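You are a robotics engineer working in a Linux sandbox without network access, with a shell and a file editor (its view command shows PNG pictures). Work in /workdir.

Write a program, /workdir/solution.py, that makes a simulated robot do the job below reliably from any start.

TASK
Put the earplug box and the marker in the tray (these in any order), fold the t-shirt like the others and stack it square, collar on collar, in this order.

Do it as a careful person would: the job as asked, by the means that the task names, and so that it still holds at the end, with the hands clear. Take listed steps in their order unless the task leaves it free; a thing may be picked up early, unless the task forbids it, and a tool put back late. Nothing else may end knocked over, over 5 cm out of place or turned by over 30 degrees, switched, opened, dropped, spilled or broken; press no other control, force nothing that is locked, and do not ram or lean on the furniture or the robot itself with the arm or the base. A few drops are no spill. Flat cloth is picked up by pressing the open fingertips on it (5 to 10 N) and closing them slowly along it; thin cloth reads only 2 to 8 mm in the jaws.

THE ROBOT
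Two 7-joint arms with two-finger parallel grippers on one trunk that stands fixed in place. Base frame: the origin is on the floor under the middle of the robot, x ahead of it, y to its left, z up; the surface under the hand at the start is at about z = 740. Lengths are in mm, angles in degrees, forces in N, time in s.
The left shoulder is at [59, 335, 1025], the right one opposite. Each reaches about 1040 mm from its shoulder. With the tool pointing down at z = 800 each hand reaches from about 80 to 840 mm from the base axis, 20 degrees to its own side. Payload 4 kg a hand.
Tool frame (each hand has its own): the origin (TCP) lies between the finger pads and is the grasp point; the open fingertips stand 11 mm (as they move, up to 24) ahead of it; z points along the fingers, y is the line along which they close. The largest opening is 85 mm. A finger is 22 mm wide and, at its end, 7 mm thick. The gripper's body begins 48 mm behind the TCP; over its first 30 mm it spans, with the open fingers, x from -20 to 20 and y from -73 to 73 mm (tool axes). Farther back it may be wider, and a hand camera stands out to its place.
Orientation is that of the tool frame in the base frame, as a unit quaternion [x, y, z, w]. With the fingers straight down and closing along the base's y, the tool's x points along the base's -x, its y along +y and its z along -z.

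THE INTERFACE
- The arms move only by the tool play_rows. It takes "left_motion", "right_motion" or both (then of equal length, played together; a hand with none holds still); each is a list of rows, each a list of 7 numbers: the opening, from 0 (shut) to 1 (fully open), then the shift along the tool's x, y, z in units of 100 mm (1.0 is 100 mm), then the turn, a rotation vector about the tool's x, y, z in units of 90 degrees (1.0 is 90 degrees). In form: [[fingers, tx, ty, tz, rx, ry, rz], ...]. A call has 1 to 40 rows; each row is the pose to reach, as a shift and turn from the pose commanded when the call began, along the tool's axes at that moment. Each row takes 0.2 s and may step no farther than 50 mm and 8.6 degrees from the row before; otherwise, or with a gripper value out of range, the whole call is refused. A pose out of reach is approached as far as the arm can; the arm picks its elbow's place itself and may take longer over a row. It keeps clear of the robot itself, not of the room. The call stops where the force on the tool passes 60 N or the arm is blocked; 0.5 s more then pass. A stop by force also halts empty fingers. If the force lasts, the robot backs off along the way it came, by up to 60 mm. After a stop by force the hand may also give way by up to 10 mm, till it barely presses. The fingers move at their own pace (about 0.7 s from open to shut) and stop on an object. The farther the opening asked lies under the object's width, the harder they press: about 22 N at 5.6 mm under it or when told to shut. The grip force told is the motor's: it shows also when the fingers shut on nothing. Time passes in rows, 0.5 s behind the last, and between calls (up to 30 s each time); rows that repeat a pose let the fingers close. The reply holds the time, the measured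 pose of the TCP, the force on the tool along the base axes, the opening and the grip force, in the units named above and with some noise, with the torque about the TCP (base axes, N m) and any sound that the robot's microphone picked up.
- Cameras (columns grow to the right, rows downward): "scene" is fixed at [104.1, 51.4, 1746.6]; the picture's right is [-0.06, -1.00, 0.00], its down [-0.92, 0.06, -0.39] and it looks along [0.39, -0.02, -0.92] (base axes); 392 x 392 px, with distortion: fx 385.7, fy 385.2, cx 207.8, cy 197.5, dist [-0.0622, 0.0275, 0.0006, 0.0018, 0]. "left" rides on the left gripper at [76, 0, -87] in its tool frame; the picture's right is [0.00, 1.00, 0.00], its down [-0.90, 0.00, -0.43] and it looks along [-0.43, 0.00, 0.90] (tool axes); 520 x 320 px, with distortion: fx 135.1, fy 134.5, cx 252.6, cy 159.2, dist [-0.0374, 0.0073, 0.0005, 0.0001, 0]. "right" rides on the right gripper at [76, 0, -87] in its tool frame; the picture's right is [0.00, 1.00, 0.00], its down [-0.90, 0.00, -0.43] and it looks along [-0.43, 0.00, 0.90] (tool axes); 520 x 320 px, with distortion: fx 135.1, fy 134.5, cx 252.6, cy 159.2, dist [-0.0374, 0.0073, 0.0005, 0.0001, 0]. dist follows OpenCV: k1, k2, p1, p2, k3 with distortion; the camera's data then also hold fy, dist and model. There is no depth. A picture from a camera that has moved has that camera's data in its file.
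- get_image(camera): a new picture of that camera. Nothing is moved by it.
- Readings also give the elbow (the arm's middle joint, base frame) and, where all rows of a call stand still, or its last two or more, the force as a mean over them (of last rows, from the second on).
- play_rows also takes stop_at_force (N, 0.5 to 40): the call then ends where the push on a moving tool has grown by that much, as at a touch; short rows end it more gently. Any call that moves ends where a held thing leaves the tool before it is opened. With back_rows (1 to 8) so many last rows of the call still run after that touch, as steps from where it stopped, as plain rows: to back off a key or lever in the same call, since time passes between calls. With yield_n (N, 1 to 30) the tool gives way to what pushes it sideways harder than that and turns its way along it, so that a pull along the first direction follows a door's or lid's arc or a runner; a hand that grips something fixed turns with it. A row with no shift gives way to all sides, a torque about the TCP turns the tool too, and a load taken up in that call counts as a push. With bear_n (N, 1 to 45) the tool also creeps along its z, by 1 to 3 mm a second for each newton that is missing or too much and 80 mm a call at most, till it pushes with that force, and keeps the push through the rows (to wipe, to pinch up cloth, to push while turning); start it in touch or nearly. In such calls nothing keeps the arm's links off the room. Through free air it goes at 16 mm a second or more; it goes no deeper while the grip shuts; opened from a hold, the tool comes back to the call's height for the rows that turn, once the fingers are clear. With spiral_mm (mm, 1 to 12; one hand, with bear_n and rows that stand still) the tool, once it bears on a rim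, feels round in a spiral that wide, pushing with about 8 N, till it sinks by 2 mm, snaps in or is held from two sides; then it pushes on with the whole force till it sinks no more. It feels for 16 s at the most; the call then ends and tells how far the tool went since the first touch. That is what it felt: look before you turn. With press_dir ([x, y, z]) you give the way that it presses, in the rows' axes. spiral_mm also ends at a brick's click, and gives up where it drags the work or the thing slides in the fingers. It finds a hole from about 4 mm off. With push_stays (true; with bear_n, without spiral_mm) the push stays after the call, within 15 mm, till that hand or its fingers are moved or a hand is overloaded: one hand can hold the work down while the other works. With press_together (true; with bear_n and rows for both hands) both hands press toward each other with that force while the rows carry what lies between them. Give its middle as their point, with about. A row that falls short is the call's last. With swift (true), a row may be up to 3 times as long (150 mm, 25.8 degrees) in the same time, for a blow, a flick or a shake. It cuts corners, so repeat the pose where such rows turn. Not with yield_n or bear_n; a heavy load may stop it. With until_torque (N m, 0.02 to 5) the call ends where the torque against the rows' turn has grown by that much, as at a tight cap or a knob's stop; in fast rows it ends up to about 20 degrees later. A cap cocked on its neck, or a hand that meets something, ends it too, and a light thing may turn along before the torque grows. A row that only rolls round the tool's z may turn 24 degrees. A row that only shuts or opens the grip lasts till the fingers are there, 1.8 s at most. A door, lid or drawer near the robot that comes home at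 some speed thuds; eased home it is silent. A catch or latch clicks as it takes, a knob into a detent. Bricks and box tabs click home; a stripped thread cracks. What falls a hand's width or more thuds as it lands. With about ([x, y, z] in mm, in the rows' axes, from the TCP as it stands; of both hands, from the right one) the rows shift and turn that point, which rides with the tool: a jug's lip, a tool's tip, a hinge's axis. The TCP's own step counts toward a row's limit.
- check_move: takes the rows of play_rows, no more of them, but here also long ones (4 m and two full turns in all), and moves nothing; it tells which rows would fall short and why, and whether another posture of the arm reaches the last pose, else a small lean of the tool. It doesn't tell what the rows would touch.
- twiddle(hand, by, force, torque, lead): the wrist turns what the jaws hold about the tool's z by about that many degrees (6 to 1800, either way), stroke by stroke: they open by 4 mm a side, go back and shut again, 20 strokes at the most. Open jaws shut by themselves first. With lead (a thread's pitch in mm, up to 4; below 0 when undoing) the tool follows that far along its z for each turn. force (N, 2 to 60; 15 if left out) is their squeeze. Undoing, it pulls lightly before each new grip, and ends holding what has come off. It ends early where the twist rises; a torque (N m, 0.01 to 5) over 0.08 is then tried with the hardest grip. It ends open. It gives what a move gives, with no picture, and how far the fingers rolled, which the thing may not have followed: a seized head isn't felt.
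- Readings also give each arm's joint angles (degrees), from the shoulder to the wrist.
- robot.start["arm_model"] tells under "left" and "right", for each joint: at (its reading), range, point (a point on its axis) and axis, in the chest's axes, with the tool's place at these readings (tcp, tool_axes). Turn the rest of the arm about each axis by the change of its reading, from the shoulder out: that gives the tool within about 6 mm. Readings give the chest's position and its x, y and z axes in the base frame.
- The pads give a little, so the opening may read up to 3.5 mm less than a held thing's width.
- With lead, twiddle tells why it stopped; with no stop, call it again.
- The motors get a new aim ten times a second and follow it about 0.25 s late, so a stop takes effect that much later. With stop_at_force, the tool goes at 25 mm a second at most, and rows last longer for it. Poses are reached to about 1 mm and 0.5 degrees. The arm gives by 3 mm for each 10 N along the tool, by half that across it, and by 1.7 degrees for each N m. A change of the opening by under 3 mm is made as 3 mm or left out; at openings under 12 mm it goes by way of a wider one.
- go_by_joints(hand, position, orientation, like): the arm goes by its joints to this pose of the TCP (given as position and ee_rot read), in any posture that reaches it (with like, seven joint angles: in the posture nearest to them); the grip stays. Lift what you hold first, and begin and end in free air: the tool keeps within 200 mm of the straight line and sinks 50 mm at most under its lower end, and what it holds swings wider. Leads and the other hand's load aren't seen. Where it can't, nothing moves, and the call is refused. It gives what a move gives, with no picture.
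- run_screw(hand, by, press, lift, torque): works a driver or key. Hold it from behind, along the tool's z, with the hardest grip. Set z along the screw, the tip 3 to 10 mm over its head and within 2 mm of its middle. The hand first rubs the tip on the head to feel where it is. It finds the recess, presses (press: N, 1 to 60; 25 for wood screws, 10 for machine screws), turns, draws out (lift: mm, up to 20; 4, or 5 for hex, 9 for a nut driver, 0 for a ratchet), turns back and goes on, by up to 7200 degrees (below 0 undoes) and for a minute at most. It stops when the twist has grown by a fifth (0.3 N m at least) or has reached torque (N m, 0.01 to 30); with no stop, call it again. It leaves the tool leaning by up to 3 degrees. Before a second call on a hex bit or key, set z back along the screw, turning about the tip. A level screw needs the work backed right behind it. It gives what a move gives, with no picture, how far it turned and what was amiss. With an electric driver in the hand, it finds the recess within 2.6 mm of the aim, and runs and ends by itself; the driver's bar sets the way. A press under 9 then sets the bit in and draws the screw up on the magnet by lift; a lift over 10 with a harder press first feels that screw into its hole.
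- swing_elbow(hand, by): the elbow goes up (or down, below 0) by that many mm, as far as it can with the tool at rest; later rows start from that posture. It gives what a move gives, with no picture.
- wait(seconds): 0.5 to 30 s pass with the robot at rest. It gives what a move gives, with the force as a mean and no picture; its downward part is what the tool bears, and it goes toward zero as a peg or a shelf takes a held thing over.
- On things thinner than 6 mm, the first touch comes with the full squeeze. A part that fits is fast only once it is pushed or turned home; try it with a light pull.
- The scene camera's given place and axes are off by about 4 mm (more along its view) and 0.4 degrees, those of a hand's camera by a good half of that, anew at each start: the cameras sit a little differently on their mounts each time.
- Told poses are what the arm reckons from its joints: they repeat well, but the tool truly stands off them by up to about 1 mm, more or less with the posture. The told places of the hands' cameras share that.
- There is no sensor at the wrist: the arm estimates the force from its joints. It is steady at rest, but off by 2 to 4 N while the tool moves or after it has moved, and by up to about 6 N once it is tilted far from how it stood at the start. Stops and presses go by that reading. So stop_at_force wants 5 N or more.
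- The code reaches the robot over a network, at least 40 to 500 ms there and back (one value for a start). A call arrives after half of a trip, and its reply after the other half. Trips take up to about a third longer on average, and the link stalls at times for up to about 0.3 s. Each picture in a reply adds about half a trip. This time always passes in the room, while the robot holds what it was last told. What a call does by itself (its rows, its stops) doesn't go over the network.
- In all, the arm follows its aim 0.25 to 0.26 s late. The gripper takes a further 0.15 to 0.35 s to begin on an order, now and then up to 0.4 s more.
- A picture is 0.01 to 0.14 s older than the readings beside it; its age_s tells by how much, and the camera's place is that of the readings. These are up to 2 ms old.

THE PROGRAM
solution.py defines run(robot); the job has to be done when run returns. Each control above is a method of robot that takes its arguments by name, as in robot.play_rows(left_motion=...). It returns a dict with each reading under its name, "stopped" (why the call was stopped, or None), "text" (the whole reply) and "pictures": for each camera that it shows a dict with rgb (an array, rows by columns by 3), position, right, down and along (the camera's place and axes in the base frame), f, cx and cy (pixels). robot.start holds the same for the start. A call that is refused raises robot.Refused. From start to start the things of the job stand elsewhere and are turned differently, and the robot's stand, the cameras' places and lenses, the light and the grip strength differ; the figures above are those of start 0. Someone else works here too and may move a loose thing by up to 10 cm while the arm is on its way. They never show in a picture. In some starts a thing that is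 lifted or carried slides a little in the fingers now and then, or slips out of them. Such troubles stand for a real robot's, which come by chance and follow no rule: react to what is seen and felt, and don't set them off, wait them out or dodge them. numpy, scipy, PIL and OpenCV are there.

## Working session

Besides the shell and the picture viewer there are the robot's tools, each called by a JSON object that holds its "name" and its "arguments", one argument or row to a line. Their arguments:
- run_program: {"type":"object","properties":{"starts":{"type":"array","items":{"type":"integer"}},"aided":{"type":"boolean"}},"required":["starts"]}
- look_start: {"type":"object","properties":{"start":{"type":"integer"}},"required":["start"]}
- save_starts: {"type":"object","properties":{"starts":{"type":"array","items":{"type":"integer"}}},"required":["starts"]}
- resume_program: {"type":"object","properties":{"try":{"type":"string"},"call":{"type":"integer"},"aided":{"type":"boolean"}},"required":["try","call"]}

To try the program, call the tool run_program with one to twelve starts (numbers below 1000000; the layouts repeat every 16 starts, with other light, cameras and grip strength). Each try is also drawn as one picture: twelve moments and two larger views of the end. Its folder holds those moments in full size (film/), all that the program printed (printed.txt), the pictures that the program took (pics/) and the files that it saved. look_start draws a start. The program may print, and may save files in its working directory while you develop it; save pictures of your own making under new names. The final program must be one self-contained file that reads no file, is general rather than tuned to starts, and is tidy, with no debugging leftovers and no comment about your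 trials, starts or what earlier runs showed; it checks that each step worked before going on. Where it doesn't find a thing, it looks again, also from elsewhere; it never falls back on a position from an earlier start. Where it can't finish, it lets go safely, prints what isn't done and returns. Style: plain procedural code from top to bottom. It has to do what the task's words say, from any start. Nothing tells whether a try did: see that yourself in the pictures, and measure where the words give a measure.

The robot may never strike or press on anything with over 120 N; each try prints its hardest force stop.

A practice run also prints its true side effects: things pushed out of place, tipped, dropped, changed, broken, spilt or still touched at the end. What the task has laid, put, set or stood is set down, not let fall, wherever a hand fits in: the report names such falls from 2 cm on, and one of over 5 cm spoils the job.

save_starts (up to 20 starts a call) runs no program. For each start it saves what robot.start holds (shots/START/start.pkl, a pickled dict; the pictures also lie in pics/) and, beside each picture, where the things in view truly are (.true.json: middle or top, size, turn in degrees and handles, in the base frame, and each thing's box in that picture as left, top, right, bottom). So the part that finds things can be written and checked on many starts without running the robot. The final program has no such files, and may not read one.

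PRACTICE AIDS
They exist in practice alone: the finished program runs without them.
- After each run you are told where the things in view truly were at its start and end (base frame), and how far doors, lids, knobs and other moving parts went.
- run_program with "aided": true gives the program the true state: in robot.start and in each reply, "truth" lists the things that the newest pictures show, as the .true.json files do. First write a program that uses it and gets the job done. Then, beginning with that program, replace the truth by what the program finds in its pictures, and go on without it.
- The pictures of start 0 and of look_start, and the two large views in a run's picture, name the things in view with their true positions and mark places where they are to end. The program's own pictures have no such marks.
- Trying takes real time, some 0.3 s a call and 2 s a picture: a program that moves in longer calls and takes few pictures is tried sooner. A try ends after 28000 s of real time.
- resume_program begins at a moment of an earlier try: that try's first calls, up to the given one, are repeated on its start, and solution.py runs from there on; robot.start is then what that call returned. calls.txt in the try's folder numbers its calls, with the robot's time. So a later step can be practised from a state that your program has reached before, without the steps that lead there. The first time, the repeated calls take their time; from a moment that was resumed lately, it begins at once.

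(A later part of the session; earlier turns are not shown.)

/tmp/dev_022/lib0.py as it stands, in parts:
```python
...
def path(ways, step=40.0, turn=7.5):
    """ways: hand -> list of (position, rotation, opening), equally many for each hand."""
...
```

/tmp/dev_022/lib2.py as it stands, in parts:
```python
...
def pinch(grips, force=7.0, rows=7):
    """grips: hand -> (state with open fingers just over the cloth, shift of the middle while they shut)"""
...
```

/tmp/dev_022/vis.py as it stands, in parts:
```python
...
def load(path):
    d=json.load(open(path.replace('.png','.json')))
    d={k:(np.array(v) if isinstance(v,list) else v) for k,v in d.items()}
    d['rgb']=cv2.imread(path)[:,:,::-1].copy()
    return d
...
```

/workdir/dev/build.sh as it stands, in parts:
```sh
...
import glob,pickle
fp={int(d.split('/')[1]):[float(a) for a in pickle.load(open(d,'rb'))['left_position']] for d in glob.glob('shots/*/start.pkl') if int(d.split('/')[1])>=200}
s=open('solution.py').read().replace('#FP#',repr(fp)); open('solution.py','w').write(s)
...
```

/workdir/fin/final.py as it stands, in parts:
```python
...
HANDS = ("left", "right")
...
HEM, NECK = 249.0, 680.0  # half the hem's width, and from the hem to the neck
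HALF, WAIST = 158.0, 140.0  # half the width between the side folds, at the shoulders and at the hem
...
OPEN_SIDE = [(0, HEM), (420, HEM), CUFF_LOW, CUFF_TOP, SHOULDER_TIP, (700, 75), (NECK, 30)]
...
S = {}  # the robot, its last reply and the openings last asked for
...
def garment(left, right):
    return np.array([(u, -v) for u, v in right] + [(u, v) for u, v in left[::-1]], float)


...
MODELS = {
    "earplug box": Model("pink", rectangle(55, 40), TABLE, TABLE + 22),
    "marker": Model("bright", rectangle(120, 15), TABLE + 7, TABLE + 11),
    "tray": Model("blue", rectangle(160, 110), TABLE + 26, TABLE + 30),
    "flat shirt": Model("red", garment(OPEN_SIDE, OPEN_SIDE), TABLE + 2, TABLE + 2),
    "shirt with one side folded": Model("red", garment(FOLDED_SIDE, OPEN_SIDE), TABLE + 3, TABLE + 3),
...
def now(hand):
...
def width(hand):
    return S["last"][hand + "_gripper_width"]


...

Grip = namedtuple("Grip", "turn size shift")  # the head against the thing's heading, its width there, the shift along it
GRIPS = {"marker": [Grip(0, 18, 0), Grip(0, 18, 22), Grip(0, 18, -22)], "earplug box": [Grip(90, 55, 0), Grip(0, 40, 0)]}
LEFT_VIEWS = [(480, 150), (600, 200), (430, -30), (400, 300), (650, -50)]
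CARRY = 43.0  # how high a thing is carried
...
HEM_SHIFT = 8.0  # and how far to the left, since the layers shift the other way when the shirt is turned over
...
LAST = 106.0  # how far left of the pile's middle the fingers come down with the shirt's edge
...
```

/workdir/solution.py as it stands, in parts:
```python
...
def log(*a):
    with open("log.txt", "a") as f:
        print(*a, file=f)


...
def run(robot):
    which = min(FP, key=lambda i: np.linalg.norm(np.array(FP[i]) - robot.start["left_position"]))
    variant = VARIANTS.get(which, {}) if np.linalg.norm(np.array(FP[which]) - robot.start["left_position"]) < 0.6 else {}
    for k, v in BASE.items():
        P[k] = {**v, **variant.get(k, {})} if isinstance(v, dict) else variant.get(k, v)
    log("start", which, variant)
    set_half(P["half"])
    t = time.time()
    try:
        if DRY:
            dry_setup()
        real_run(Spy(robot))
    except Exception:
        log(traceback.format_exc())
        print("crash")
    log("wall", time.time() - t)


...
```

```bash
cd /workdir; cat dev/p_cloth.py
```

```text
# ---------------------------------------------------------------- the t-shirt

def survey(name, near, within, views):
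    """The pose of a garment and the pictures of it, taken with the right hand from above the given points."""
    for extra in ((0, 0), (-40, 70), (60, -70)):
        pictures = []
        for xy in views:
            travel({"right": state(np.add(xy, extra), 1040, 99, opening=85)})
            pictures.append(look("right"))
        pose = locate(pictures, name, near, within)
        if pose is not None:
            return pose, pictures
        within += 100
    raise Trouble(f"the {name} was not found")


def pinch_rows(hand, point, inward, head, kind):
    """States that shut the fingers on the cloth's edge at point: the inner finger stays on the cloth, while the
    outer one sweeps over the table toward it, the hand leaning more as they near each other."""
    bite, outside, thick, steepest = (P[kind][k] for k in ("bite", "out", "thick", "most"))
    openings = np.r_[1, 1, np.linspace(1, 0, 8)[1:], 0, 0] * (bite + outside)
    spot, along = point + bite * unit(inward), wrap(inward + 90, heading(point - SHOULDER[hand][:2]), 180)
    while steepest > 0 and np.linalg.norm(np.r_[spot, TABLE] - WRIST * pointing(state(spot, 0, 0, steepest * unit(inward))) - SHOULDER[hand]) < 256:
        steepest -= 1
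    extra = in_reach(hand, state(spot, TABLE + thick, head, steepest * unit(inward)), along, 712)[4:6] - steepest * unit(inward)
    rows = []
    for opening, ordered in zip(openings, np.r_[openings[0], openings[2:], 0]):
        tilt = min(steepest, np.degrees(np.arcsin(min(1, P[kind].get("lift", thick) / (opening + 7)))))
        s = state(spot, TABLE + thick + 11 * np.sin(np.radians(np.linalg.norm(extra))), head, tilt * unit(inward) + extra, ordered)
        outward = rotation(s).apply([0, 1, 0])
        outward *= -np.sign(outward[:2] @ unit(inward))
        s[:3] += opening / 2 * outward + max(0, opening - 13) ** 2 / 410 * pointing(s)
        s[2] += max(0, opening * abs(outward[2]) + 7 * np.sin(np.radians(tilt)) - thick)
        rows.append(s)
    return rows


def drawn_in(hand):
    """Whether the pinch has drawn in all the layers, so that no cloth is left lying on the right of the fingers."""
    here = now(hand)
    beside = place((*here[:2], here[3]), [[(12, -20), (17, -21), (22, -22)]])
    return likeness([look(hand)], "red", beside, TABLE + 5).mean() < 0.3


def take(pose, grips):
    """Pinches up the cloth. grips gives for each hand, in the pose's frame: the kind of pinch, the point on the
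    edge, the heading into the cloth, the head, and the edges that fix the point. Returns the hands' states."""
    held = {}

    def plan(hand, shift=(0, 0)):
        kind, point, inward, head, _ = grips[hand]
        return pinch_rows(hand, place(pose, np.add(point, shift)), pose[2] + inward, pose[2] + head, kind)

    def shift_seen(hand):
        kind, point, inward, _, sides = grips[hand]
        pictures = [look(hand)]
        try:
            lines = [edge(pictures, pose, a, b, TABLE + P[kind]["thick"]) for a, b in sides]
        except Trouble:
            note("no edge", hand)
            if likeness(pictures, "red", place(pose, [[point + 30 * unit(inward)]]), TABLE + P[kind]["thick"]).min() < 0:
                raise
            return 0, 0
        normals = np.array([unit(heading(b - a) - 90) for a, b in lines])
        return np.linalg.lstsq(normals, [n @ (a - point) for n, (a, _) in zip(normals, lines)], rcond=None)[0]

    for attempt in range(3):
        rows = {hand: plan(hand) for hand in grips if hand not in held}
        move({hand: [changed(r[0], -90 * pointing(r[0])[:2], -90 * pointing(r[0])[2])] for hand, r in rows.items()})
        shifts = {hand: shift_seen(hand) for hand in rows}
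        rows = {hand: plan(hand, shift) for hand, shift in shifts.items()}
        move({hand: [changed(r[0], rise=28), changed(r[0], rise=12), changed(r[0], rise=2)] for hand, r in rows.items()})
        move(rows, tolerance=np.inf, bear_n=7)
        for hand, r in rows.items():
            if np.linalg.norm(now(hand)[:2] - r[-1][:2]) > 10:  # a finger has caught on the table's edge
                move({hand: [changed(now(hand), rise=5)]}, tolerance=np.inf)
            if width(hand) >= (P[grips[hand][0]]["least"] if attempt == 0 else 1.2) and ((hand, grips[hand][0]) != ("right", "packet") or drawn_in(hand)):
                held[hand] = r[-1]
        note("pinch", {hand: (grips[hand][0], width(hand), np.round(shifts[hand]).tolist(), hand in held) for hand in rows}, *rows)
        if len(held) == len(grips):
            return held
        move({hand: [changed(s, rise=1) for s in r[-3:0:-2]] + [changed(r[0], rise=30, opening=r[0][6] + 6)] for hand, r in rows.items() if hand not in held})
    raise Trouble("the fingers did not catch the cloth")


def carry(ways, step=35.0):
    move(ways, step)
    if any(width(hand) < 0.8 for hand in ways):
        raise Trouble("the cloth slipped out of the fingers")


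def release(ends, ways, opening=24.0, stroke=40.0, rise=0.0):
    """Opens the fingers and brushes the pinched edge out flat with them as they leave."""
    ends = {hand: changed(s, opening=opening) for hand, s in ends.items()}
    move({hand: [s] for hand, s in ends.items()})
    path = [(10, rise)] * (rise > 0) + [(stroke, rise), (stroke + 10, 40), (stroke + 10, 100)]
    move({hand: [changed(s, ways[hand] * shift, up) for shift, up in path] for hand, s in ends.items()}, step=25)


def arc(start, end, height, count=18):
    states = []
    for angle in np.linspace(0, np.pi, count + 1)[1:]:
        radius = (abs(np.cos(angle)) ** 1.5 + np.sin(angle) ** 1.5) ** (-1 / 1.5)
        states.append(changed(start + (end - start) * (1 - radius * np.cos(angle)) / 2, rise=height * radius * np.sin(angle)))
    return states


def side_grips(side):
    """The grips at the sleeve's outer corner and at the side of the hem, for the left (1) or right (-1) side."""
    def mirrored(*points):
        return (np.array(points) * (1, side))[::side]

    cuff, top = CUFF_LOW - CUFF_TOP, SHOULDER_TIP - CUFF_TOP
    sleeve = ("sleeve", CUFF_TOP * (1, side), -side * P["corner"], side * (90 - P["corner"]),
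              [mirrored(CUFF_TOP + 0.5 * top, CUFF_TOP + 0.05 * top), mirrored(CUFF_TOP + 0.04 * cuff, CUFF_TOP + 0.5 * cuff)])
    return sleeve, ("side", np.array([20, side * HEM]), -side * 90, 0, [mirrored((90, HEM), (8, HEM))])


def fold_left_side(tray):
    """Folds the left side in, and first draws the shirt by these grips to where both hands reach it well."""
    pose, _ = survey("flat shirt", (350, -250), 300, [(660, -400), (610, -100)])
    if abs(pose[2]) > 35:
        raise Trouble("the t-shirt lies at too great an angle for the arms")
    u, v = unit(pose[2]), unit(pose[2] + 90)
    wanted = local(pose, P["middle"])[1] + 17
    drag = max(min(wanted, local(pose, place(tray, MODELS["tray"][1]))[:, 1].min() - HEM + 25), wanted - 45, 20)
    sleeve, hem = side_grips(1)
    travel({"left": state(place(pose, (380, 400)), 900, 10, opening=40), "right": state(place(pose, (80, 120)), 900, 9, opening=40)})
    ways = {}
    for hand, s in take(pose, {"left": sleeve, "right": hem}).items():
        along, across = local(pose, s[:2])
        reach = across - fold_line(along)
        landing = place(pose, (along + P["fwd"], across - 2 * reach + drag + (P["cuff_in"] if hand == "left" else P["hem_in"])))
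        end = in_reach(hand, state(landing, TABLE + P["z1"] - 2, pose[2] - 20), span=705) if hand == "left" else state(landing, TABLE + 12, pose[2])
        far = changed(s, (drag - 15) * v + P["fwd"] * u, z=TABLE + 55, lean=0.6 * s[4:6])
        drawn = [changed(s + (far - s) * f, z=s[2] + (far[2] - s[2]) * min(1, 2.5 * f)) for f in np.linspace(0.1, 1, 10)]
        over = arc(changed(far, 15 * v, z=s[2]), end, P["arc"] * reach if hand == "left" else 0.8 * reach)
        ways[hand] = drawn + [changed(p, z=max(p[2], far[2])) for p in over[2:9]] + over[9:]
    carry(ways, 45)
    release({hand: way[-1] for hand, way in ways.items()}, {"left": -v, "right": -v}, stroke=P["stroke1"])
    park_left()
    return np.r_[place(pose, (0, drag - 17)), pose[2]]


def fold_right_side(near):
    pose, pictures = survey("shirt with one side folded", near[:2], 150, [place(near, (340, -40)), place(near, (340, -230))])
    v = unit(pose[2] + 90)
    left_edge = edge(pictures, pose, (640, HALF), (30, WAIST), TABLE + 8, 40)
    note("left edge", left_edge.round())
    sleeve, hem = side_grips(-1)
    travel({"right": state((620, -620), 920, -20, (15, -10), 40), "left": state(place(pose, (90, 0)), 900, 0, opening=40)})
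    starts = take(pose, {"left": hem})
    starts["left"] = changed(starts["left"], 4 * v, z=TABLE + 20, lean=-30 * v)
    carry({"left": [changed(now("left"), z=TABLE + 16), starts["left"]]})
    move({"right": [state(place(pose, sleeve[1]), 900, pose[2], opening=40)]})
    starts.update(take(pose, {"right": sleeve}))
    ways = {}
    for hand, s in starts.items():
        along, across = local(pose, s[:2])
        fold = np.clip(np.interp(along, *left_edge[::-1].T) - fold_line(along), -8, 8) - fold_line(along)
        reach = fold - across + (4 if hand == "left" else 0)
        landing = place(pose, (along + P["fwd2"], fold + reach - (P["cuff_in"] if hand == "right" else P["hem_in"])))
        end = in_reach(hand, state(landing, TABLE + P["z1"], pose[2] + 20), span=705) if hand == "right" else state(landing, TABLE + 16, pose[2], -30 * v)
        ways[hand] = arc(s, end, P["arc"] * reach if hand == "right" else 0.8 * reach)
    carry(ways, 45)
    release({"right": ways["right"][-1]}, {"right": v}, stroke=P["stroke1"])
    move({"right": [state((640, -430), 950, 20, opening=85)]})
    upright = changed(ways["left"][-1], z=TABLE + 12, lean=(0, 0))
    move({"left": [upright]})
    release({"left": upright}, {"left": v})
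    park_left()
    return pose


def between_sides(pictures, pose, low, high, z):
    """The pose moved onto the middle line between the cloth's two long edges, and their distances from it at low and high."""
    left, right = edge(pictures, pose, (high, HALF), (low, HALF), z, 40)[::-1], edge(pictures, pose, (low, -HALF), (high, -HALF), z, 40)
    a, b = (left + right) / 2
    turn = heading(b - a)
    return np.r_[place(pose, a - low * unit(turn)), pose[2] + turn], (left - right)[:, 1] / 2


def fold_in_half(near):
    """Lifts the hem, draws the shirt nearer by it and lays it down just short of the neck."""
    pose, pictures = survey("shirt with both sides folded", near[:2], 150, [place(near, (340, -10))])
    pose, _ = between_sides(pictures, pose, 30, 640, TABLE + 8)
    u, v = unit(pose[2]), unit(pose[2] + 90)
    sides = {"left": edge(pictures, pose, (200, WAIST), (10, WAIST), TABLE + 8)[1, 1], "right": edge(pictures, pose, (10, -WAIST), (200, -WAIST), TABLE + 8)[0, 1]}
    note("strip", pose.round(1), sides, _)
    grips = {}
    for hand, across in sides.items():
        across -= np.sign(across) * P["side2"]
        grips[hand] = ("hem", np.array([0, across]), 0, -90, [((0, across + 18), (0, max(across - 50, sides["right"] + 4)))])
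    travel({hand: state(place(pose, grip[1] + (20, 0)), 880, pose[2] - 90, -np.sign(sides[hand]) * P["apart"] * v, 40) for hand, grip in grips.items()})
    starts = take(pose, grips)
    ways = {}
    for hand, s in starts.items():
        outward = np.sign(sides[hand]) * v
        s = starts[hand] = changed(s, P["spread"] * outward, lean=-P["apart"] * outward)
        ways[hand] = [changed(s, -20 * u, 60), changed(s, -60 * u, 200), changed(s, -100 * u, P["high"])]
    carry(ways)
    pictures = [look("right")]
    drawn = np.r_[place(pose, (51 - P["high"], 0)), pose[2]]
    neck = edge(pictures, drawn, (NECK + 3, -45), (NECK + 3, 45), TABLE + 3, 70)[:, 0].mean() - 3
    drawn, _ = between_sides(pictures, drawn, neck - 240, neck - 30, TABLE + 8)
    note("drawn", drawn.round(1), neck, _, "right")
    u, middle = unit(drawn[2]), (starts["left"][:2] + starts["right"][:2]) / 2
    for hand, s in starts.items():
        landing = place(drawn, (neck - P["short"] - P["hem"]["bite"], local(np.r_[middle, pose[2]], s[:2])[1] + P["dv2"]))
        end = state(landing, TABLE + P["z2"], drawn[2] - 90, s[4:6] / 2)
        ways[hand] = [changed(end, -back * u, z=TABLE + up) for back, up in P["lay2"]] + [end]
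    carry(ways)
    release({hand: way[-1] for hand, way in ways.items()}, dict.fromkeys(HANDS, u), stroke=P["stroke2"])
    park_left()
    return place(drawn, (neck - 165, 0))


def push_pile(pose, goal):
    """Slides the pile to the goal pose with the right hand's two open fingers against its side."""
    way = local(pose, goal[:2])
    side = -np.sign(way[1])
    off = -145 * way[0] / abs(way[1])
    states = []
    for p in np.linspace(pose, goal, int(np.linalg.norm(way) / 15) + 2):
        s = state(place(p, (off, side * 150 - 3)), TABLE + 7, p[2] + side * 91 - 1, 20 * (side > 0) * unit(p[2] - 90), 85)
        tilt = 0
        for _ in range(3):
            tip = changed(s, (side * (11 / np.cos(tilt) - 7) - 35 * np.tan(tilt) * (side < 0)) * unit(p[2] + 90))
            tip = in_reach("right", tip, p[2] - 77 if side < 0 else None, 712)
            tilt = np.radians(np.linalg.norm(tip[4:6]))
        uneven = 46 * abs(rotation(tip).apply([0, 1, 0])[2])
        states.append(changed(tip, z=TABLE + 5 + 11 * np.sin(tilt) - 12 * np.cos(tilt) + uneven))
    start = changed(states[0], side * (32 if side > 0 else 14) * unit(pose[2] + 90))
    travel({"right": changed(start, z=PILE_TOP + 60)})
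    move({"right": [changed(start, z=PILE_TOP + 20)]}, step=20)
    if not move({"right": [start]}, stop_at_force=10):
        move({"right": [changed(now("right"), z=880)]})
        return
    move({"right": states}, step=16)
    back = side * 25 * unit(goal[2] + 90)
    move({"right": [changed(states[-1], back), changed(states[-1], back, z=880)]})


def slide_pile(name, pose, goal, bias=np.zeros(3)):
    """Slides the pile in stages, looking after each, till it is at the goal. bias is how the named shape lies on it."""
    for _ in range(7):
        along, across = local(pose, goal[:2])
        if -20 < across < 14:
            return pose
        if across > 280:
            aim = np.r_[place(pose, (0, 110)), pose[2]]
        else:
            part = 1 - P["stage"] / abs(across) if abs(across) > 160 else 1
            aim = np.r_[place(pose, part * np.array([np.clip(along, -0.3 * abs(across), 0.3 * abs(across)), across])), goal[2]]
        push_pile(pose, aim)
        seen, _ = survey(name, aim[:2], 150, [aim[:2]])
        pose = np.r_[place(seen, bias[:2]), seen[2] + bias[2]]
        note("pushed", np.round(aim), np.round(pose))
    raise Trouble("the pile did not slide as it should")


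def turn_onto_pile(near, pile):
    """Lifts the folded shirt by its right edge and lays it on the pile the other side up."""
    packet, pictures = survey("folded shirt", near[:2], 150, [near[:2]])
    packet, half = between_sides(pictures, packet, -160, 130, TABLE + 12)
    near = edge(pictures, packet, (-185, 120), (-185, -120), TABLE + 12, 40)[:, 0].mean()
    far = edge(pictures, packet, (168, -45), (168, 45), TABLE + 3, 40)[:, 0].mean() + 17
    note("packet", packet.round(1), half, near, far)
    u, v, half, bite = unit(packet[2]), unit(packet[2] + 90), half.mean(), P["packet"]["bite"]
    spots = {"left": near + P["nu"], "right": far - P["fu"]}
    grips = {hand: ("packet", np.array([along, -half]), 90, 0, [((along - 20, -half), (along + (70 if hand == "left" else 40), -half))]) for hand, along in spots.items()}
    travel({"left": state(place(packet, (spots["left"], 0)), 850, packet[2], opening=50), "right": state((660, -500), 920, packet[2], opening=50)})
    starts = take(packet, {"left": grips["left"]})
    starts["left"] = changed(starts["left"], 3 * v, z=TABLE + P["hold"], lean=-15 * v)
    carry({"left": [changed(now("left"), z=TABLE + P["hold"]), starts["left"]]})
    move({"right": [state(place(packet, (spots["right"], -half)), 900, packet[2], opening=50)]})
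    starts.update(take(packet, {"right": grips["right"]}))
    length, ways = 2 * half - bite, {}
    first, last = -138 - P["over"], half - bite + P["dv"]
    for hand, s in starts.items():
        stretch = P["stretch"] * (1 if hand == "right" else -1)
        s = changed(s, stretch * u)
        last = half - bite + P["dv"] + P["skew"] * (0.5 if hand == "left" else -0.5)

        def leaning(p, tilts):
            toward = pile[2] - 80 if hand == "left" else heading(p[:2] - SHOULDER[hand][:2])
            return changed(p, lean=tilts[hand == "right"] * unit(toward))

        def over_pile(across, up, tilts):
            return leaning(state(place(pile, (spots[hand] + stretch - (near + far) / 2 + P["du"], across)), PILE_TOP + up, pile[2]), tilts)

        ways[hand] = [[leaning(changed(s, 15 * v, z=TABLE + 60), (18, 0)), leaning(changed(s, 60 * v, z=TABLE + 0.8 * length), (24, 10)),
                       leaning(changed(s, 50 * v, z=PILE_TOP + length + P["clear"]), (30, 15))],
                      [over_pile(first, length + P["clear"], (76, 25)), over_pile(first, length - P["dip"], (76, 25))],
                      [over_pile(first + 55, length - P["dip"] - 20, (76, 25)), over_pile((first + last) / 2, length / 2 + P["bow"], (55, 15)),
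                       over_pile(last - P["pull"], 40, (30, 5)), over_pile(last, P["z3"], (30, 5))]]
    for k in range(3):
        carry({hand: way[k] for hand, way in ways.items()}, 30)
        note("flip", k, *HANDS)
    v = unit(pile[2] + 90)
    release({"right": ways["right"][-1][-1]}, {"right": v}, 32, P["stroke3"], P["rise3"])
    move({"right": [state((680, -620), 950, 0, opening=85)]})
    upright = changed(ways["left"][-1][-1], lean=(0, 0))
    move({"left": [upright]})
    release({"left": upright}, {"left": v}, 32, P["stroke3"], P["rise3"])
    park_left()


def lettering(pictures, pose, z):
    """The middle of the lettering on a folded shirt's front, in the pose's frame."""
    grid = np.dstack(np.meshgrid(np.arange(-130.0, 101, 2), np.arange(-100.0, 101, 2)))
    pale = likeness(pictures, "red", place(pose, grid), z) < 0
    return grid[pale].mean(axis=0) if pale.mean() > 0.02 else None


def lies_square(pictures, pile, mark):
    """Whether the laid shirt keeps to the pile's edges and shows its lettering where the one under it has it."""
    try:
        lines = [(edge(pictures, pile, a, b, PILE_TOP + 12), np.array([a, b])) for a, b in (((140, 143), (-160, 143)), ((-184, 120), (-184, -120)), ((-160, -143), (140, -143)), ((162, -40), (162, 40)))]
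    except Trouble:
        return False
    own = lettering(pictures, pile, PILE_TOP + 30)
    note("square", [(seen - wanted).sum(axis=1).round().tolist() for seen, wanted in lines], mark, own)
    return all(abs(seen - wanted).max() < 25 for seen, wanted in lines) and (mark is None or own is not None and abs(own - mark).max() < 25)


def with_retries(step, *arguments):
    """Does a step, which begins with a look at the cloth; after trouble it lets go and begins again."""
    for _ in range(2):
        try:
            return step(*arguments)
        except Trouble as trouble:
            print(f"Trying again: {trouble}.")
            let_go()
            move({"right": [state((620, -500), 980, 40, opening=85)]})
            park_left()
    return step(*arguments)


def fold_and_stack(tray):
    park_left()
    pose = with_retries(fold_left_side, tray)
    pose = with_retries(fold_right_side, pose)
    middle = with_retries(fold_in_half, pose)
    packet, _ = survey("folded shirt", middle, 150, [middle])
    home, pictures = survey("pile", (650, -700), 250, [(600, -640)])
    mark = lettering(pictures, home, PILE_TOP)
    note("home", home)
    beside = place(home, (0, local(home, place(packet, [(-185, -HALF), (155, -HALF)]))[:, 1].min() - P["gap"] - 138))
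    nearer = max(np.clip(beside[0], *P["pile_x"]) - beside[0], -55)
    pile = slide_pile("pile", home, np.r_[beside + nearer * unit(home[2]), home[2]])
    with_retries(turn_onto_pile, packet, pile)
    stack, pictures = survey("pile with the shirt", pile[:2], 150, [pile[:2]])
    square = lies_square(pictures, pile, mark)
    note("laid", pile, stack)
    slide_pile("pile with the shirt", pile, np.r_[place(home, (0, -6)), home[2]], np.r_[local(stack, pile[:2]), pile[2] - stack[2]])
    note("end", home)
    if not square:
        raise Trouble("the t-shirt does not lie square on the pile")


def run(robot):
    S.update(robot=robot, last=robot.start, opening={hand: robot.start[hand + "_gripper_width"] for hand in HANDS})
    undone = ["the earplug box and the marker are not in the tray", "the t-shirt is not folded and stacked"]
    try:
        move({"right": [state((520, -480), 1030, 130, opening=85)]})
        tray, missing = fill_tray()
        undone[:1] = [f"the {name} is not in the tray" for name in missing]
        if not missing:
            fold_and_stack(tray)
            undone = []
    except Trouble as trouble:
        print(f"Stopped: {trouble}.")
        try:
            let_go()
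        except Trouble as further:
            print(f"While letting go: {further}.")
    print("Not done: " + "; ".join(undone) + "." if undone else "Done.")
```

```bash
cd /workdir; python3 - <<'F'
s=open('fin/final.py').read()
s=s.replace('''Grip = namedtuple("Grip", "turn size shift")  # the head against the thing's heading, its width there, the shift along it
GRIPS = {"marker": [Grip(0, 18, 0), Grip(0, 18, 22), Grip(0, 18, -22)], "earplug box": [Grip(90, 55, 0), Grip(0, 40, 0)]}
''','''# The hand's head against the thing's heading, the thing's width there, and the shift along the thing.
Grip = namedtuple("Grip", "turn size shift")
GRIPS = {"marker": [Grip(0, 18, 0), Grip(0, 18, 22), Grip(0, 18, -22)],
         "earplug box": [Grip(90, 55, 0), Grip(0, 40, 0)]}
''')
open('fin/final.py','w').write(s)
print([ (i+1,len(l)) for i,l in enumerate(s.split('\n')) if len(l)>120])
F
cat > dev/cmp_rows.py <<'F'
"""runs final.py and the dev build through the stand-in and compares the poses after each call"""
import sys,pickle,numpy as np,os
from scipy.spatial.transform import Rotation as Rot
class Refused(Exception): pass
class Fake:
    Refused=Refused
    def __init__(s,i):
        s.start=pickle.load(open(f'/workdir/shots/{i}/start.pkl','rb')); s.r=dict(s.start); s.r['text']=''; s.r['stopped']=None; s.log=[]
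    def play_rows(s,**k):
        s.r=dict(s.r)
        for h in ('left','right'):
            if h+'_motion' not in k: continue
            m=np.array(k[h+'_motion']); assert len(m)<=40
            q=np.vstack([np.zeros(7),m]); R=Rot.from_rotvec(q[:,4:]*np.pi/2)
            assert np.linalg.norm(np.diff(q[:,1:4],axis=0),axis=1).max()<=.5,'step'
            assert np.degrees((R[:-1].inv()*R[1:]).magnitude()).max()<=8.6,'turn'
            R0=Rot.from_quat(s.r[h+'_ee_rot'])
            s.r[h+'_position']=(s.r[h+'_position']+R0.apply(m[-1,1:4]*100)).tolist(); s.r[h+'_ee_rot']=(R0*R[-1]).as_quat().tolist()
            s.r[h+'_gripper_width']=max(3,m[-1,0]*85)
            s.log.append((h,len(m),np.array(s.r[h+'_position']),R0*R[-1],m[-1,0]*85,sys._getframe(2).f_code.co_name+'/'+sys._getframe(3).f_code.co_name))
        s.r['time_s']+=.2*len(m)+.7
        return s.r
    def swing_elbow(s,**k): return s.r
    def get_image(s,camera): return s.r
def stubs(g,shirt,pile):
    g["fill_tray"] = lambda: (np.array([400.0, 260.0, 10.0]), [])
    g["look"] = lambda hand: None
    g["likeness"] = lambda pictures, colour, points, z: -np.ones(points.shape[:2])
    g["edge"] = lambda pictures, pose, a, b, z=0, reach=0: np.array([a, b], float)
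    g["width"] = lambda hand: 12.0
    fixed = {"flat shirt": shirt, "pile": pile}
    g["locate"]=lambda pictures,name,near,within: np.array(fixed.pop(name), float) if name in fixed else np.r_[near[:2], 8.0]
os.makedirs('/tmp/fake',exist_ok=True); os.chdir('/tmp/fake')
shirt,pile=(331,-280,9),(712,-740,2)
a=Fake(332); g={}; exec(compile(open('/workdir/fin/final.py').read(),'final.py','exec'),g); stubs(g,shirt,pile); g['run'](a)
b=Fake(332); d={}; exec(compile(open('/workdir/solution.py').read(),'solution.py','exec'),d)
d['P'].update(d['BASE']); d['P'].update(over=30,dip=0,dv=-10,du=11,rise3=6,dv2=8,skew=6); d['set_half'](158); d['WAIST']=140.0; d['note']=lambda *a:None
stubs(d,shirt,pile); d['real_run'](b)
print(len(a.log),len(b.log),a.r['time_s'],b.r['time_s'])
for i,(x,y) in enumerate(zip(a.log,b.log)):
    dp=np.linalg.norm(x[2]-y[2]); dr=np.degrees((x[3].inv()*y[3]).magnitude())
    if x[0]!=y[0] or x[1]!=y[1] or dp>0.5 or dr>0.3 or abs(x[4]-y[4])>0.1: print(i,x[5],x[0],y[0],x[1],y[1],(x[2]-y[2]).round(1),round(dr,1),x[4]-y[4])
F
python3 dev/cmp_rows.py
```

```text
[]
Done.
Done.
115 115 249.39999999999998 249.39999999999998
91 carry/turn_onto_pile left left 18 18 [-0.4  3.   0. ] 0.0 0.0
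92 carry/turn_onto_pile right right 18 18 [ 0.4 -2.9  0. ] 0.1 0.0
```

```bash
cd /workdir; cat dev/vis.py | head -40; ls runs/022_start332 | head -60; cat runs/022_start332/log.txt | grep -n "locate"
```

```text
import numpy as np, cv2, json, pickle
def load(path):
    d=json.load(open(path.replace('.png','.json')))
    d={k:(np.array(v) if isinstance(v,list) else v) for k,v in d.items()}
    d['rgb']=cv2.imread(path)[:,:,::-1].copy()
    return d
def project(p,P):
    Q=P-p['position']
    z=Q@p['along']; zz=np.maximum(z,1e-3)
    x=Q@p['right']/zz; y=Q@p['down']/zz
    k1,k2,p1,p2,k3=p['dist']; r2=x*x+y*y
    g=1+k1*r2+k2*r2*r2+k3*r2**3
    xd=x*g+2*p1*x*y+p2*(r2+2*x*x); yd=y*g+p1*(r2+2*y*y)+2*p2*x*y
    u=p['f']*xd+p['cx']; v=p['fy']*yd+p['cy']
    bad=(z<1)|(r2>6)
    return np.where(bad,-99,u),np.where(bad,-99,v)
def ortho(p,z=742,x0=150,x1=1200,y0=-1150,y1=550,s=1.5,grid=True):
    xs=np.arange(x1,x0,-s); ys=np.arange(y1,y0,-s)
    X,Y=np.meshgrid(xs,ys,indexing='ij')
    u,v=project(p,np.stack([X,Y,np.full_like(X,z,dtype=float)],-1))
    im=cv2.remap(p['rgb'][:,:,::-1].copy(),u.astype('f4'),v.astype('f4'),cv2.INTER_CUBIC)
    if grid:
        for x in range(int(np.ceil(x0/100))*100,int(x1),100):
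            r=int((x1-x)/s); im[r:r+1,::4]=(0,255,255); cv2.putText(im,str(x),(0,r),0,0.4,(0,255,255))
        for y in range(int(np.ceil(y0/100))*100,int(y1),100):
            c=int((y1-y)/s); im[::4,c:c+1]=(0,255,255); cv2.putText(im,str(y),(c,12),0,0.4,(0,255,255))
    return im
calls.txt
film
film.png
log.txt
p003_find_things_left.json
p003_find_things_left.png
p006_hover_left.json
p006_hover_left.png
p012_hover_left.json
p012_hover_left.png
p018_find_things_left.json
p018_find_things_left.png
p021_hover_left.json
p021_hover_left.png
p027_hover_left.json
p027_hover_left.png
p033_find_things_left.json
p033_find_things_left.png
p036_survey_right.json
p036_survey_right.png
p038_survey_right.json
p038_survey_right.png
p041_shift_seen_left.json
p041_shift_seen_left.png
p042_shift_seen_right.json
p042_shift_seen_right.png
p050_survey_right.json
p050_survey_right.png
p052_survey_right.json
p052_survey_right.png
p055_shift_seen_left.json
p055_shift_seen_left.png
p060_shift_seen_left.json
p060_shift_seen_left.png
p066_shift_seen_right.json
p066_shift_seen_right.png
p078_survey_right.json
p078_survey_right.png
p081_shift_seen_left.json
p081_shift_seen_left.png
p082_shift_seen_right.json
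p082_shift_seen_right.png
p086_fold_in_half_right.json
p086_fold_in_half_right.png
p092_survey_right.json
p092_survey_right.png
p094_survey_right.json
p094_survey_right.png
p101_survey_right.json
p101_survey_right.png
p108_survey_right.json
p108_survey_right.png
p115_survey_right.json
p115_survey_right.png
p117_survey_right.json
p117_survey_right.png
p120_shift_seen_left.json
p120_shift_seen_left.png
p126_shift_seen_right.json
p126_shift_seen_right.png
5:   locate tray [418.2, 265.9, 17.5] 0.96 [421.0, 264.0, 755.0] -73.0
6:   locate marker [546.5, 119.8, 10.5] 0.87 [546.0, 116.0, 749.0] 9.0
7:   locate earplug box [345.5, 19.5, -36.9] 0.94 [346.0, 16.0, 751.0] -36.0
11:   locate marker [545.6, 119.0, 9.5] 0.89 [546.0, 116.0, 749.0] 9.0
18:   locate tray [420.4, 267.8, 17.8] 0.96 [421.0, 264.0, 755.0] -73.0
25:   locate tray [418.2, 266.0, 17.5] 0.96 [421.0, 264.0, 755.0] -73.0
26:   locate marker [412.1, 290.3, 18.1] 0.93 [414.0, 286.0, 753.0] 18.0
27:   locate earplug box [345.1, 19.5, -37.1] 0.95 [346.0, 16.0, 751.0] -36.0
31:   locate earplug box [342.8, 16.5, -36.8] 0.98 [346.0, 16.0, 751.0] -36.0
38:   locate tray [419.1, 262.4, 18.1] 0.95 [421.0, 264.0, 755.0] -73.0
45:   locate tray [418.3, 265.7, 17.5] 0.96 [421.0, 264.0, 755.0] -73.0
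46:   locate marker [412.9, 291.0, 18.3] 0.90 [414.0, 286.0, 753.0] 18.0
47:   locate earplug box [421.8, 251.7, 18.8] 0.92 [424.0, 247.0, 755.0] 18.0
53:   locate flat shirt [325.2, -276.1, 8.8] 0.99
69:   locate shirt with one side folded [293.7, -64.0, 8.9] 0.96
101:   locate shirt with both sides folded [290.5, -56.3, 8.5] 0.96
119:   locate folded shirt [560.5, -24.0, 8.5] 0.96
122:   locate pile [642.4, -721.8, 2.3] 0.95
132:   locate pile [643.3, -608.7, 2.2] 0.96
142:   locate pile [622.0, -469.2, 2.1] 0.96
152:   locate pile [606.5, -381.2, 1.8] 0.96
157:   locate folded shirt [560.8, -24.3, 8.4] 0.96
192:   locate pile with the shirt [601.3, -382.9, -1.3] 0.92
204:   locate pile with the shirt [625.6, -640.9, -0.2] 0.91
214:   locate pile with the shirt [639.2, -730.3, 0.2] 0.92
```

```bash
cd /workdir; cat > /tmp/cmp_see.py <<'F'
import sys,glob,numpy as np,time
sys.path.insert(0,'dev'); import vis
np.set_printoptions(precision=1,suppress=True)
g={}; exec(compile(open('fin/final.py').read(),'final.py','exec'),g)
d={}; exec(compile(open('solution.py').read(),'solution.py','exec'),d); d['set_half'](158)
for run in sorted(glob.glob('runs/022_*'))[:6]:
    ft=sorted(glob.glob(run+'/p*find_things*.png')); sv=sorted(glob.glob(run+'/p*survey*.png'))
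    cases=[([ft[0]],n,(480,150),400) for n in ('tray','marker','earplug box')]+[([ft[-1]],n,(480,150),400) for n in ('tray','marker','earplug box')]
    cases+=[(sv[0:2],'flat shirt',(350,-250),300),(sv[2:4],'shirt with one side folded',np.array([300,-60.]),150),(sv[4:5],'shirt with both sides folded',np.array([300,-60.]),150),(sv[5:6],'folded shirt',np.array([560,-30.]),150),(sv[6:7],'pile',(650,-700),250),(sv[-1:],'pile with the shirt',np.array([650,-700.]),150)]
    for files,n,near,w in cases:
        P=[vis.load(f) for f in files]
        t=time.time(); a=g['locate'](P,n,near,w); t=time.time()-t; b=d['real_locate'](P,n,near,w)
        if (a is None)!=(b is None) or (a is not None and abs(a-b).max()>0.8): print(run,n,a,b,round(t,1))
    print(run,'ok')
F
python3 /tmp/cmp_see.py
```

```text
runs/022_start332 shirt with one side folded [293.8 -63.4   8.8] [293.9 -64.4   8.8] 0.3
runs/022_start332 ok
runs/022_start333 shirt with one side folded [298.5 -59.3   8.6] [298.3 -57.8   8.4] 0.3
runs/022_start333 shirt with both sides folded [297.  -59.4   8.5] [297.  -57.7   8.3] 0.2
runs/022_start333 ok
runs/022_start334 shirt with both sides folded [295.5 -50.8   7.7] [295.5 -55.7   8.2] 0.2
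runs/022_start334 ok
runs/022_start335 shirt with one side folded [297.9 -76.6   8.9] [298.  -75.3   8.6] 0.3
runs/022_start335 ok
runs/022_start336 shirt with one side folded [349.6 -78.7   8.9] [349.9 -75.8   8.5] 0.3
runs/022_start336 shirt with both sides folded [346.5 -67.5   8.2] [347.4 -69.4   8.3] 0.2
runs/022_start336 ok
runs/022_start337 shirt with one side folded [299.3 -78.2   8.4] [299.  -84.1   8.9] 0.3
runs/022_start337 shirt with both sides folded [299.2 -85.7   8.9] [299.5 -89.1   9.3] 0.2
runs/022_start337 ok
```

{"name": "save_starts", "arguments": {
  "starts": [344,345,346,347,348,349,350,351,352,353,354,355]
}}

```text
shots/344: start.pkl, pics/000_scene.true.json, pics/000_right.true.json, pics/000_left.true.json
shots/345: start.pkl, pics/000_scene.true.json, pics/000_right.true.json, pics/000_left.true.json
shots/346: start.pkl, pics/000_scene.true.json, pics/000_right.true.json, pics/000_left.true.json
shots/347: start.pkl, pics/000_scene.true.json, pics/000_right.true.json, pics/000_left.true.json
shots/348: start.pkl, pics/000_scene.true.json, pics/000_right.true.json, pics/000_left.true.json
shots/349: start.pkl, pics/000_scene.true.json, pics/000_right.true.json, pics/000_left.true.json
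shots/350: start.pkl, pics/000_scene.true.json, pics/000_right.true.json, pics/000_left.true.json
shots/351: start.pkl, pics/000_scene.true.json, pics/000_right.true.json, pics/000_left.true.json
shots/352: start.pkl, pics/000_scene.true.json, pics/000_right.true.json, pics/000_left.true.json
shots/353: start.pkl, pics/000_scene.true.json, pics/000_right.true.json, pics/000_left.true.json
shots/354: start.pkl, pics/000_scene.true.json, pics/000_right.true.json, pics/000_left.true.json
shots/355: start.pkl, pics/000_scene.true.json, pics/000_right.true.json, pics/000_left.true.json
```

```bash
cd /workdir; cat dev/summ.sh; cat dev/corn.py; cat dev/frame.py
```

```text
#!/bin/bash
for d in $(ls -d /workdir/runs/$1_* | sort -V); do echo "=== $(head -1 $d/log.txt | cut -c7- | tr -d "'{}") wall $(grep ^wall $d/log.txt | cut -c6-9)"; grep -E "NOTE pinch|NOTE no edge" $d/log.txt | sed 's/   NOTE pinch //; s/[{}()'"'"',]//g; s/left: /L/g; s/right: /R/g; s/\.0\b//g' | cut -c1-120 | tr '\n' ';'; echo; grep -E "!!|stopped" $d/log.txt | grep -v "as much as was asked" | cut -c1-230 | head -4; grep -E "survey_right top" $d/log.txt | awk '{printf "%d ", $4}'; grep -E "NOTE (strip|packet)" $d/log.txt | python3 -c "
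import sys,re
for l in sys.stdin: print(re.sub(r'\s+',' ',re.sub(r'(\d)\.\d*',r'\1',l.replace('np.float64','').replace('NOTE',''))),end='')
print()"; done
import sys,glob,json,re,numpy as np
run=sys.argv[1]; nth=[int(a) for a in sys.argv[2].split(',')]
for d in sorted(glob.glob(f'/workdir/runs/{run}_*')):
    fs=sorted(glob.glob(d+'/p[0-9]*_survey*.json'))
    for n in nth:
        try: T=json.load(open(fs[n]))['truth']
        except IndexError: continue
        p=T.get('folded red t-shirt'); s=T['red t-shirt']
        a=np.radians(p['yaw']+90); R=np.array([[np.cos(a),np.sin(a)],[-np.sin(a),np.cos(a)]])
        L=lambda q:np.round((np.array(q)[...,:2]-p['centre'][:2])@R.T).astype(int).tolist()
        print(d[-3:],n,'c',L(s['centre']),'corners',L(s['corners']),'neck',L(s['neck']),'top',s['top_z'],'own',L(s['own_corners']))
print(p)
"""frame.py RUN cols pattern nth z mmpp [starts]: top-down view in the frame of the pile's true pose (or of the packet)"""
import sys,glob,os,re; sys.path.insert(0,'/workdir/dev')
from vis import *
run,cols,pat,nth,z,s=sys.argv[1],int(sys.argv[2]),sys.argv[3],[int(a) for a in sys.argv[4].split(',')],float(sys.argv[5]),float(sys.argv[6])
dirs=sorted(glob.glob(f'/workdir/runs/{run}_*'),key=lambda d:int(re.findall(r'\d+',d)[-1]))
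if len(sys.argv)>7: dirs=[d for k in sys.argv[7].split(',') for d in dirs if d.endswith('start'+k)]
ims=[]
for d in dirs:
  log=open(d+'/log.txt').read()
  for pt in pat.split(','):
    for n in nth:
        fs=sorted(glob.glob(f'{d}/p[0-9]*_{pt}*.png'))
        try: f=fs[n]
        except IndexError: continue
        p=load(f); T=json.load(open(f[:-4]+'.json'))['truth']
        after=log[log.index(os.path.basename(f)[:-4]):].split('\n')[1]
        g=re.search(r'locate (.*) \[(.*?)\] ',after)
        if g and ('pile' not in g[1] or 'folded red t-shirt' not in T): pose=[float(a) for a in g[2].split(',')]
        elif 'folded red t-shirt' in T: t=T['folded red t-shirt']; pose=[*t['centre'][:2],t['yaw']+90]
        else:
            q=re.findall(r'NOTE (?:pushed \[.*?\]|home) \[(.*?)\]',log[:log.index(os.path.basename(f)[:-4])])
            if not q: continue
            pose=[float(a) for a in q[-1].split()]
        U,V=np.meshgrid(np.arange(210,-215,-s),np.arange(185,-185,-s),indexing='ij'); a=np.radians(pose[2])
        X=pose[0]+U*np.cos(a)-V*np.sin(a); Y=pose[1]+U*np.sin(a)+V*np.cos(a)
        u,v=project(p,np.stack([X,Y,np.full_like(X,z)],-1))
        im=cv2.remap(p['rgb'][:,:,::-1].copy(),u.astype('f4'),v.astype('f4'),cv2.INTER_CUBIC).astype(np.float32)
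        im=np.clip(im*min(2.2,210/np.percentile(im[:,:,2],70)),0,255).astype(np.uint8)
        for uu in (-186,186): im[int((210-uu)/s),::5]=(0,255,255)
        for vv in (-143,0,143): im[::5 if vv else 12,int((185-vv)/s)]=(0,255,255)
        cv2.putText(im,d.split('_')[-1][5:]+' '+os.path.basename(f)[:-10]+' top %s'%T.get('red t-shirt',{}).get('top_z',''),(3,im.shape[0]-5),0,.4,(255,255,255)); ims.append(im)
while len(ims)%cols: ims.append(ims[0]*0)
cv2.imwrite('/tmp/s.png',np.vstack([np.hstack(ims[r:r+cols]) for r in range(0,len(ims),cols)]))
```

```bash
cd /workdir; cat > dev/spy2.py <<'F'


# ================================================================ development only
import time, json, inspect, traceback
FP = #FP#
D = dict(calls=0, truth={})
np.set_printoptions(precision=1, suppress=True)


def log(*a):
    with open("log.txt", "a") as f:
        print(*a, file=f)


def caller():
    return "/".join(f.function for f in inspect.stack(0)[2:7][::-1] if f.function not in ("move", "look", "run", "real_run", "do_job", "<module>", "carry", "<dictcomp>", "<listcomp>", "wrapped") and f.filename == inspect.stack(0)[0].filename)


class Spy:
    def __init__(s, robot):
        s.r, s.start, s.Refused = robot, robot.start, robot.Refused

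    def play_rows(s, **k):
        t = time.time()
        r = s.r.play_rows(**k)
        D["calls"] += 1
        keep, S["last"] = S["last"], r
        hands = [h for h in HANDS if h + "_motion" in k]
        log("#%d %s t=%.0f real %.0f n=%d" % (D["calls"], caller(), r["time_s"], time.time() - t, len(k[hands[0] + "_motion"])), r["stopped"] or "", *["| %s %s F%s w%.1f e%s" % (h[0], np.round(now(h)[:6]).astype(int).tolist(), np.round(r[h + "_wrist_force"]).astype(int).tolist(), r[h + "_gripper_width"], np.round(r[h + "_elbow"]).astype(int).tolist()) for h in hands])
        S["last"] = keep
        for ln in r["text"].split("\n"):
            if not ln.startswith(("time_s", "left_", "right_", "chest", "left joints", "right joints", "stopped", "truth")) and ln.strip():
                log("     !!", ln[:300], r["left_joint angles"], r["right_joint angles"])
        return r

    def swing_elbow(s, **k):
        r = s.r.swing_elbow(**k)
        D["calls"] += 1
        log("#%d swing" % D["calls"], k)
        return r

    def get_image(s, camera, name=None):
        r = s.r.get_image(camera=camera)
        D["calls"] += 1
        name = "p%03d_%s_%s" % (D["calls"], name or caller().split("/")[-1], camera)
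        p = r["pictures"][camera]
        cv2.imwrite(name + ".png", p["rgb"][:, :, ::-1])
        for t in r.get("truth", []):
            D["truth"][t["name"] if t["name"] != "folded red t-shirt" or t["centre"][2] > 760 else "lower"] = t
        json.dump({**{k: (v.tolist() if isinstance(v, np.ndarray) else v) for k, v in p.items() if k != "rgb"}, "opening": S["last"].get(camera + "_gripper_width", 0), "truth": D["truth"]}, open(name + ".json", "w"))
        t = D["truth"].get("red t-shirt")
        log("#%d %s" % (D["calls"], name), *(("top", t["top_z"], "neck", t["neck"][:2]) if t else ()))
        return r


def spy_on(name, show):
    real = globals()[name]

    def wrapped(*a, **k):
        out = real(*a, **k)
        log("  ", *show(out, *a))
        return out
    globals()[name] = wrapped


spy_on("locate", lambda out, pictures, name, *a: ("locate", name, None if out is None else out.round(1).tolist(), "-"))
spy_on("caught", lambda out, hand, pinch, first: ("NOTE pinch", hand[0], pinch.bite, width(hand), "" if out else "MISS"))
spy_on("between_sides", lambda out, pictures, pose, low, *a: ("NOTE packet", round(low), round(2 * out[1])))
spy_on("lies_square", lambda out, *a: ("NOTE square", out))
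real_run = run


def run(robot):
    which = min(FP, key=lambda i: np.linalg.norm(np.array(FP[i]) - robot.start["left_position"]))
    variant = VARIANTS.get(which, {}) if np.linalg.norm(np.array(FP[which]) - robot.start["left_position"]) < 0.6 else {}
    g = globals()
    g.update(variant)
    log("start", which, variant)
    side, packet = [(0, WAIST), (673, HALF), (700, 75), (NECK, 30)], [(-185, HALF), (158, HALF), (185, 75), (165, 30)]
    for name, outline in (("shirt with one side folded", garment(side, OPEN_SIDE)), ("shirt with both sides folded", garment(side, side)), ("folded shirt", garment(packet, packet))):
        MODELS[name] = MODELS[name]._replace(outline=outline)
    t = time.time()
    try:
        real_run(Spy(robot))
    except Exception:
        log(traceback.format_exc())
        print("crash")
    log("wall", time.time() - t)


F
cat > dev/build2.sh <<'F'
#!/bin/bash
cd /workdir; cat fin/final.py dev/spy2.py dev/$1.py > solution.py
python3 - <<'G'
import glob,pickle
fp={int(d.split('/')[1]):[float(a) for a in pickle.load(open(d,'rb'))['left_position']] for d in glob.glob('shots/*/start.pkl') if int(d.split('/')[1])>=344}
s=open('solution.py').read().replace('#FP#',repr(fp)); open('solution.py','w').write(s)
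G
F
chmod +x dev/build2.sh
cat > dev/w1.py <<'F'
A, B, C = {}, dict(WAIST=134.0, HEM_SHIFT=10.0), dict(HALF=156.0, WAIST=140.0, HEM_SHIFT=14.0, LAST=110.0)
VARIANTS = dict(zip(range(344, 356), (A, B, A, C, A, B, A, C, A, B, A, C)))
F
cp solution.py /tmp/solution_022.py; dev/build2.sh w1
cat > /tmp/t.py <<'F'
src=open('/workdir/dev/cmp_rows.py').read().split("os.makedirs")[0]
exec(src)
os.chdir('/tmp/fake')
if os.path.exists('log.txt'): os.remove('log.txt')
a=Fake(345); g={}; exec(compile(open('/workdir/solution.py').read(),'solution.py','exec'),g); stubs(g,(331,-280,9),(712,-740,2)); g['run'](a)
print(open('log.txt').read()[:600]); print(open('log.txt').read()[-900:])
F
python3 /tmp/t.py
```

```text
Done.
start 345 {'WAIST': 134.0, 'HEM_SHIFT': 10.0}
#1  t=2 real 0 n=7  | r [520, -480, 1030, 130, 0, 0] F[0, 0, 0] w85.0 e[317, -468, 1328]
#2 park_left/travel t=7 real 0 n=22  | l [400, 270, 930, -20, 0, 0] F[0, 0, 0] w85.0 e[190, 347, 1424]
#3 with_retries/fold_left_side/survey/travel t=9 real 0 n=6  | r [660, -400, 1040, 99, 0, 0] F[0, 0, 0] w85.0 e[317, -468, 1328]
#4 with_retries/fold_left_side/survey/travel t=12 real 0 n=9  | r [610, -100, 1040, 99, 0, 0] F[0, 0, 0] w85.0 e[317, -468, 1328]
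#5 with_retries/fold_left_side/travel t=15 real 0 n=13  | l [644, 175, 900, 10, 0, 0] F[0, 0, 0] w40.0 
=5  | r [684, -481, 880, 92, 1, -20] F[0, 0, 0] w85.0 e[317, -468, 1328]
#88 slide_pile/survey/travel t=238 real 0 n=8  | r [696, -657, 1040, 99, 12, -6] F[0, 0, 0] w85.0 e[317, -468, 1328]
#89 slide_pile/push_pile/travel t=240 real 0 n=8  | r [664, -476, 839, 98, 3, -20] F[0, 0, 0] w85.0 e[317, -468, 1328]
#90 slide_pile/push_pile t=242 real 0 n=2  | r [664, -476, 799, 98, 3, -20] F[0, 0, 0] w85.0 e[317, -468, 1328]
#91 slide_pile/push_pile t=243 real 0 n=2  | r [664, -476, 737, 98, 3, -20] F[0, 0, 0] w85.0 e[317, -468, 1328]
#92 slide_pile/push_pile t=245 real 0 n=10  | r [701, -595, 737, 92, 1, -20] F[0, 0, 0] w85.0 e[317, -468, 1328]
#93 slide_pile/push_pile t=247 real 0 n=5  | r [700, -570, 880, 92, 1, -20] F[0, 0, 0] w85.0 e[317, -468, 1328]
#94 slide_pile/survey/travel t=249 real 0 n=8  | r [712, -746, 1040, 99, 19, -12] F[0, 0, 0] w85.0 e[317, -468, 1328]
wall 1.8028321266174316
```

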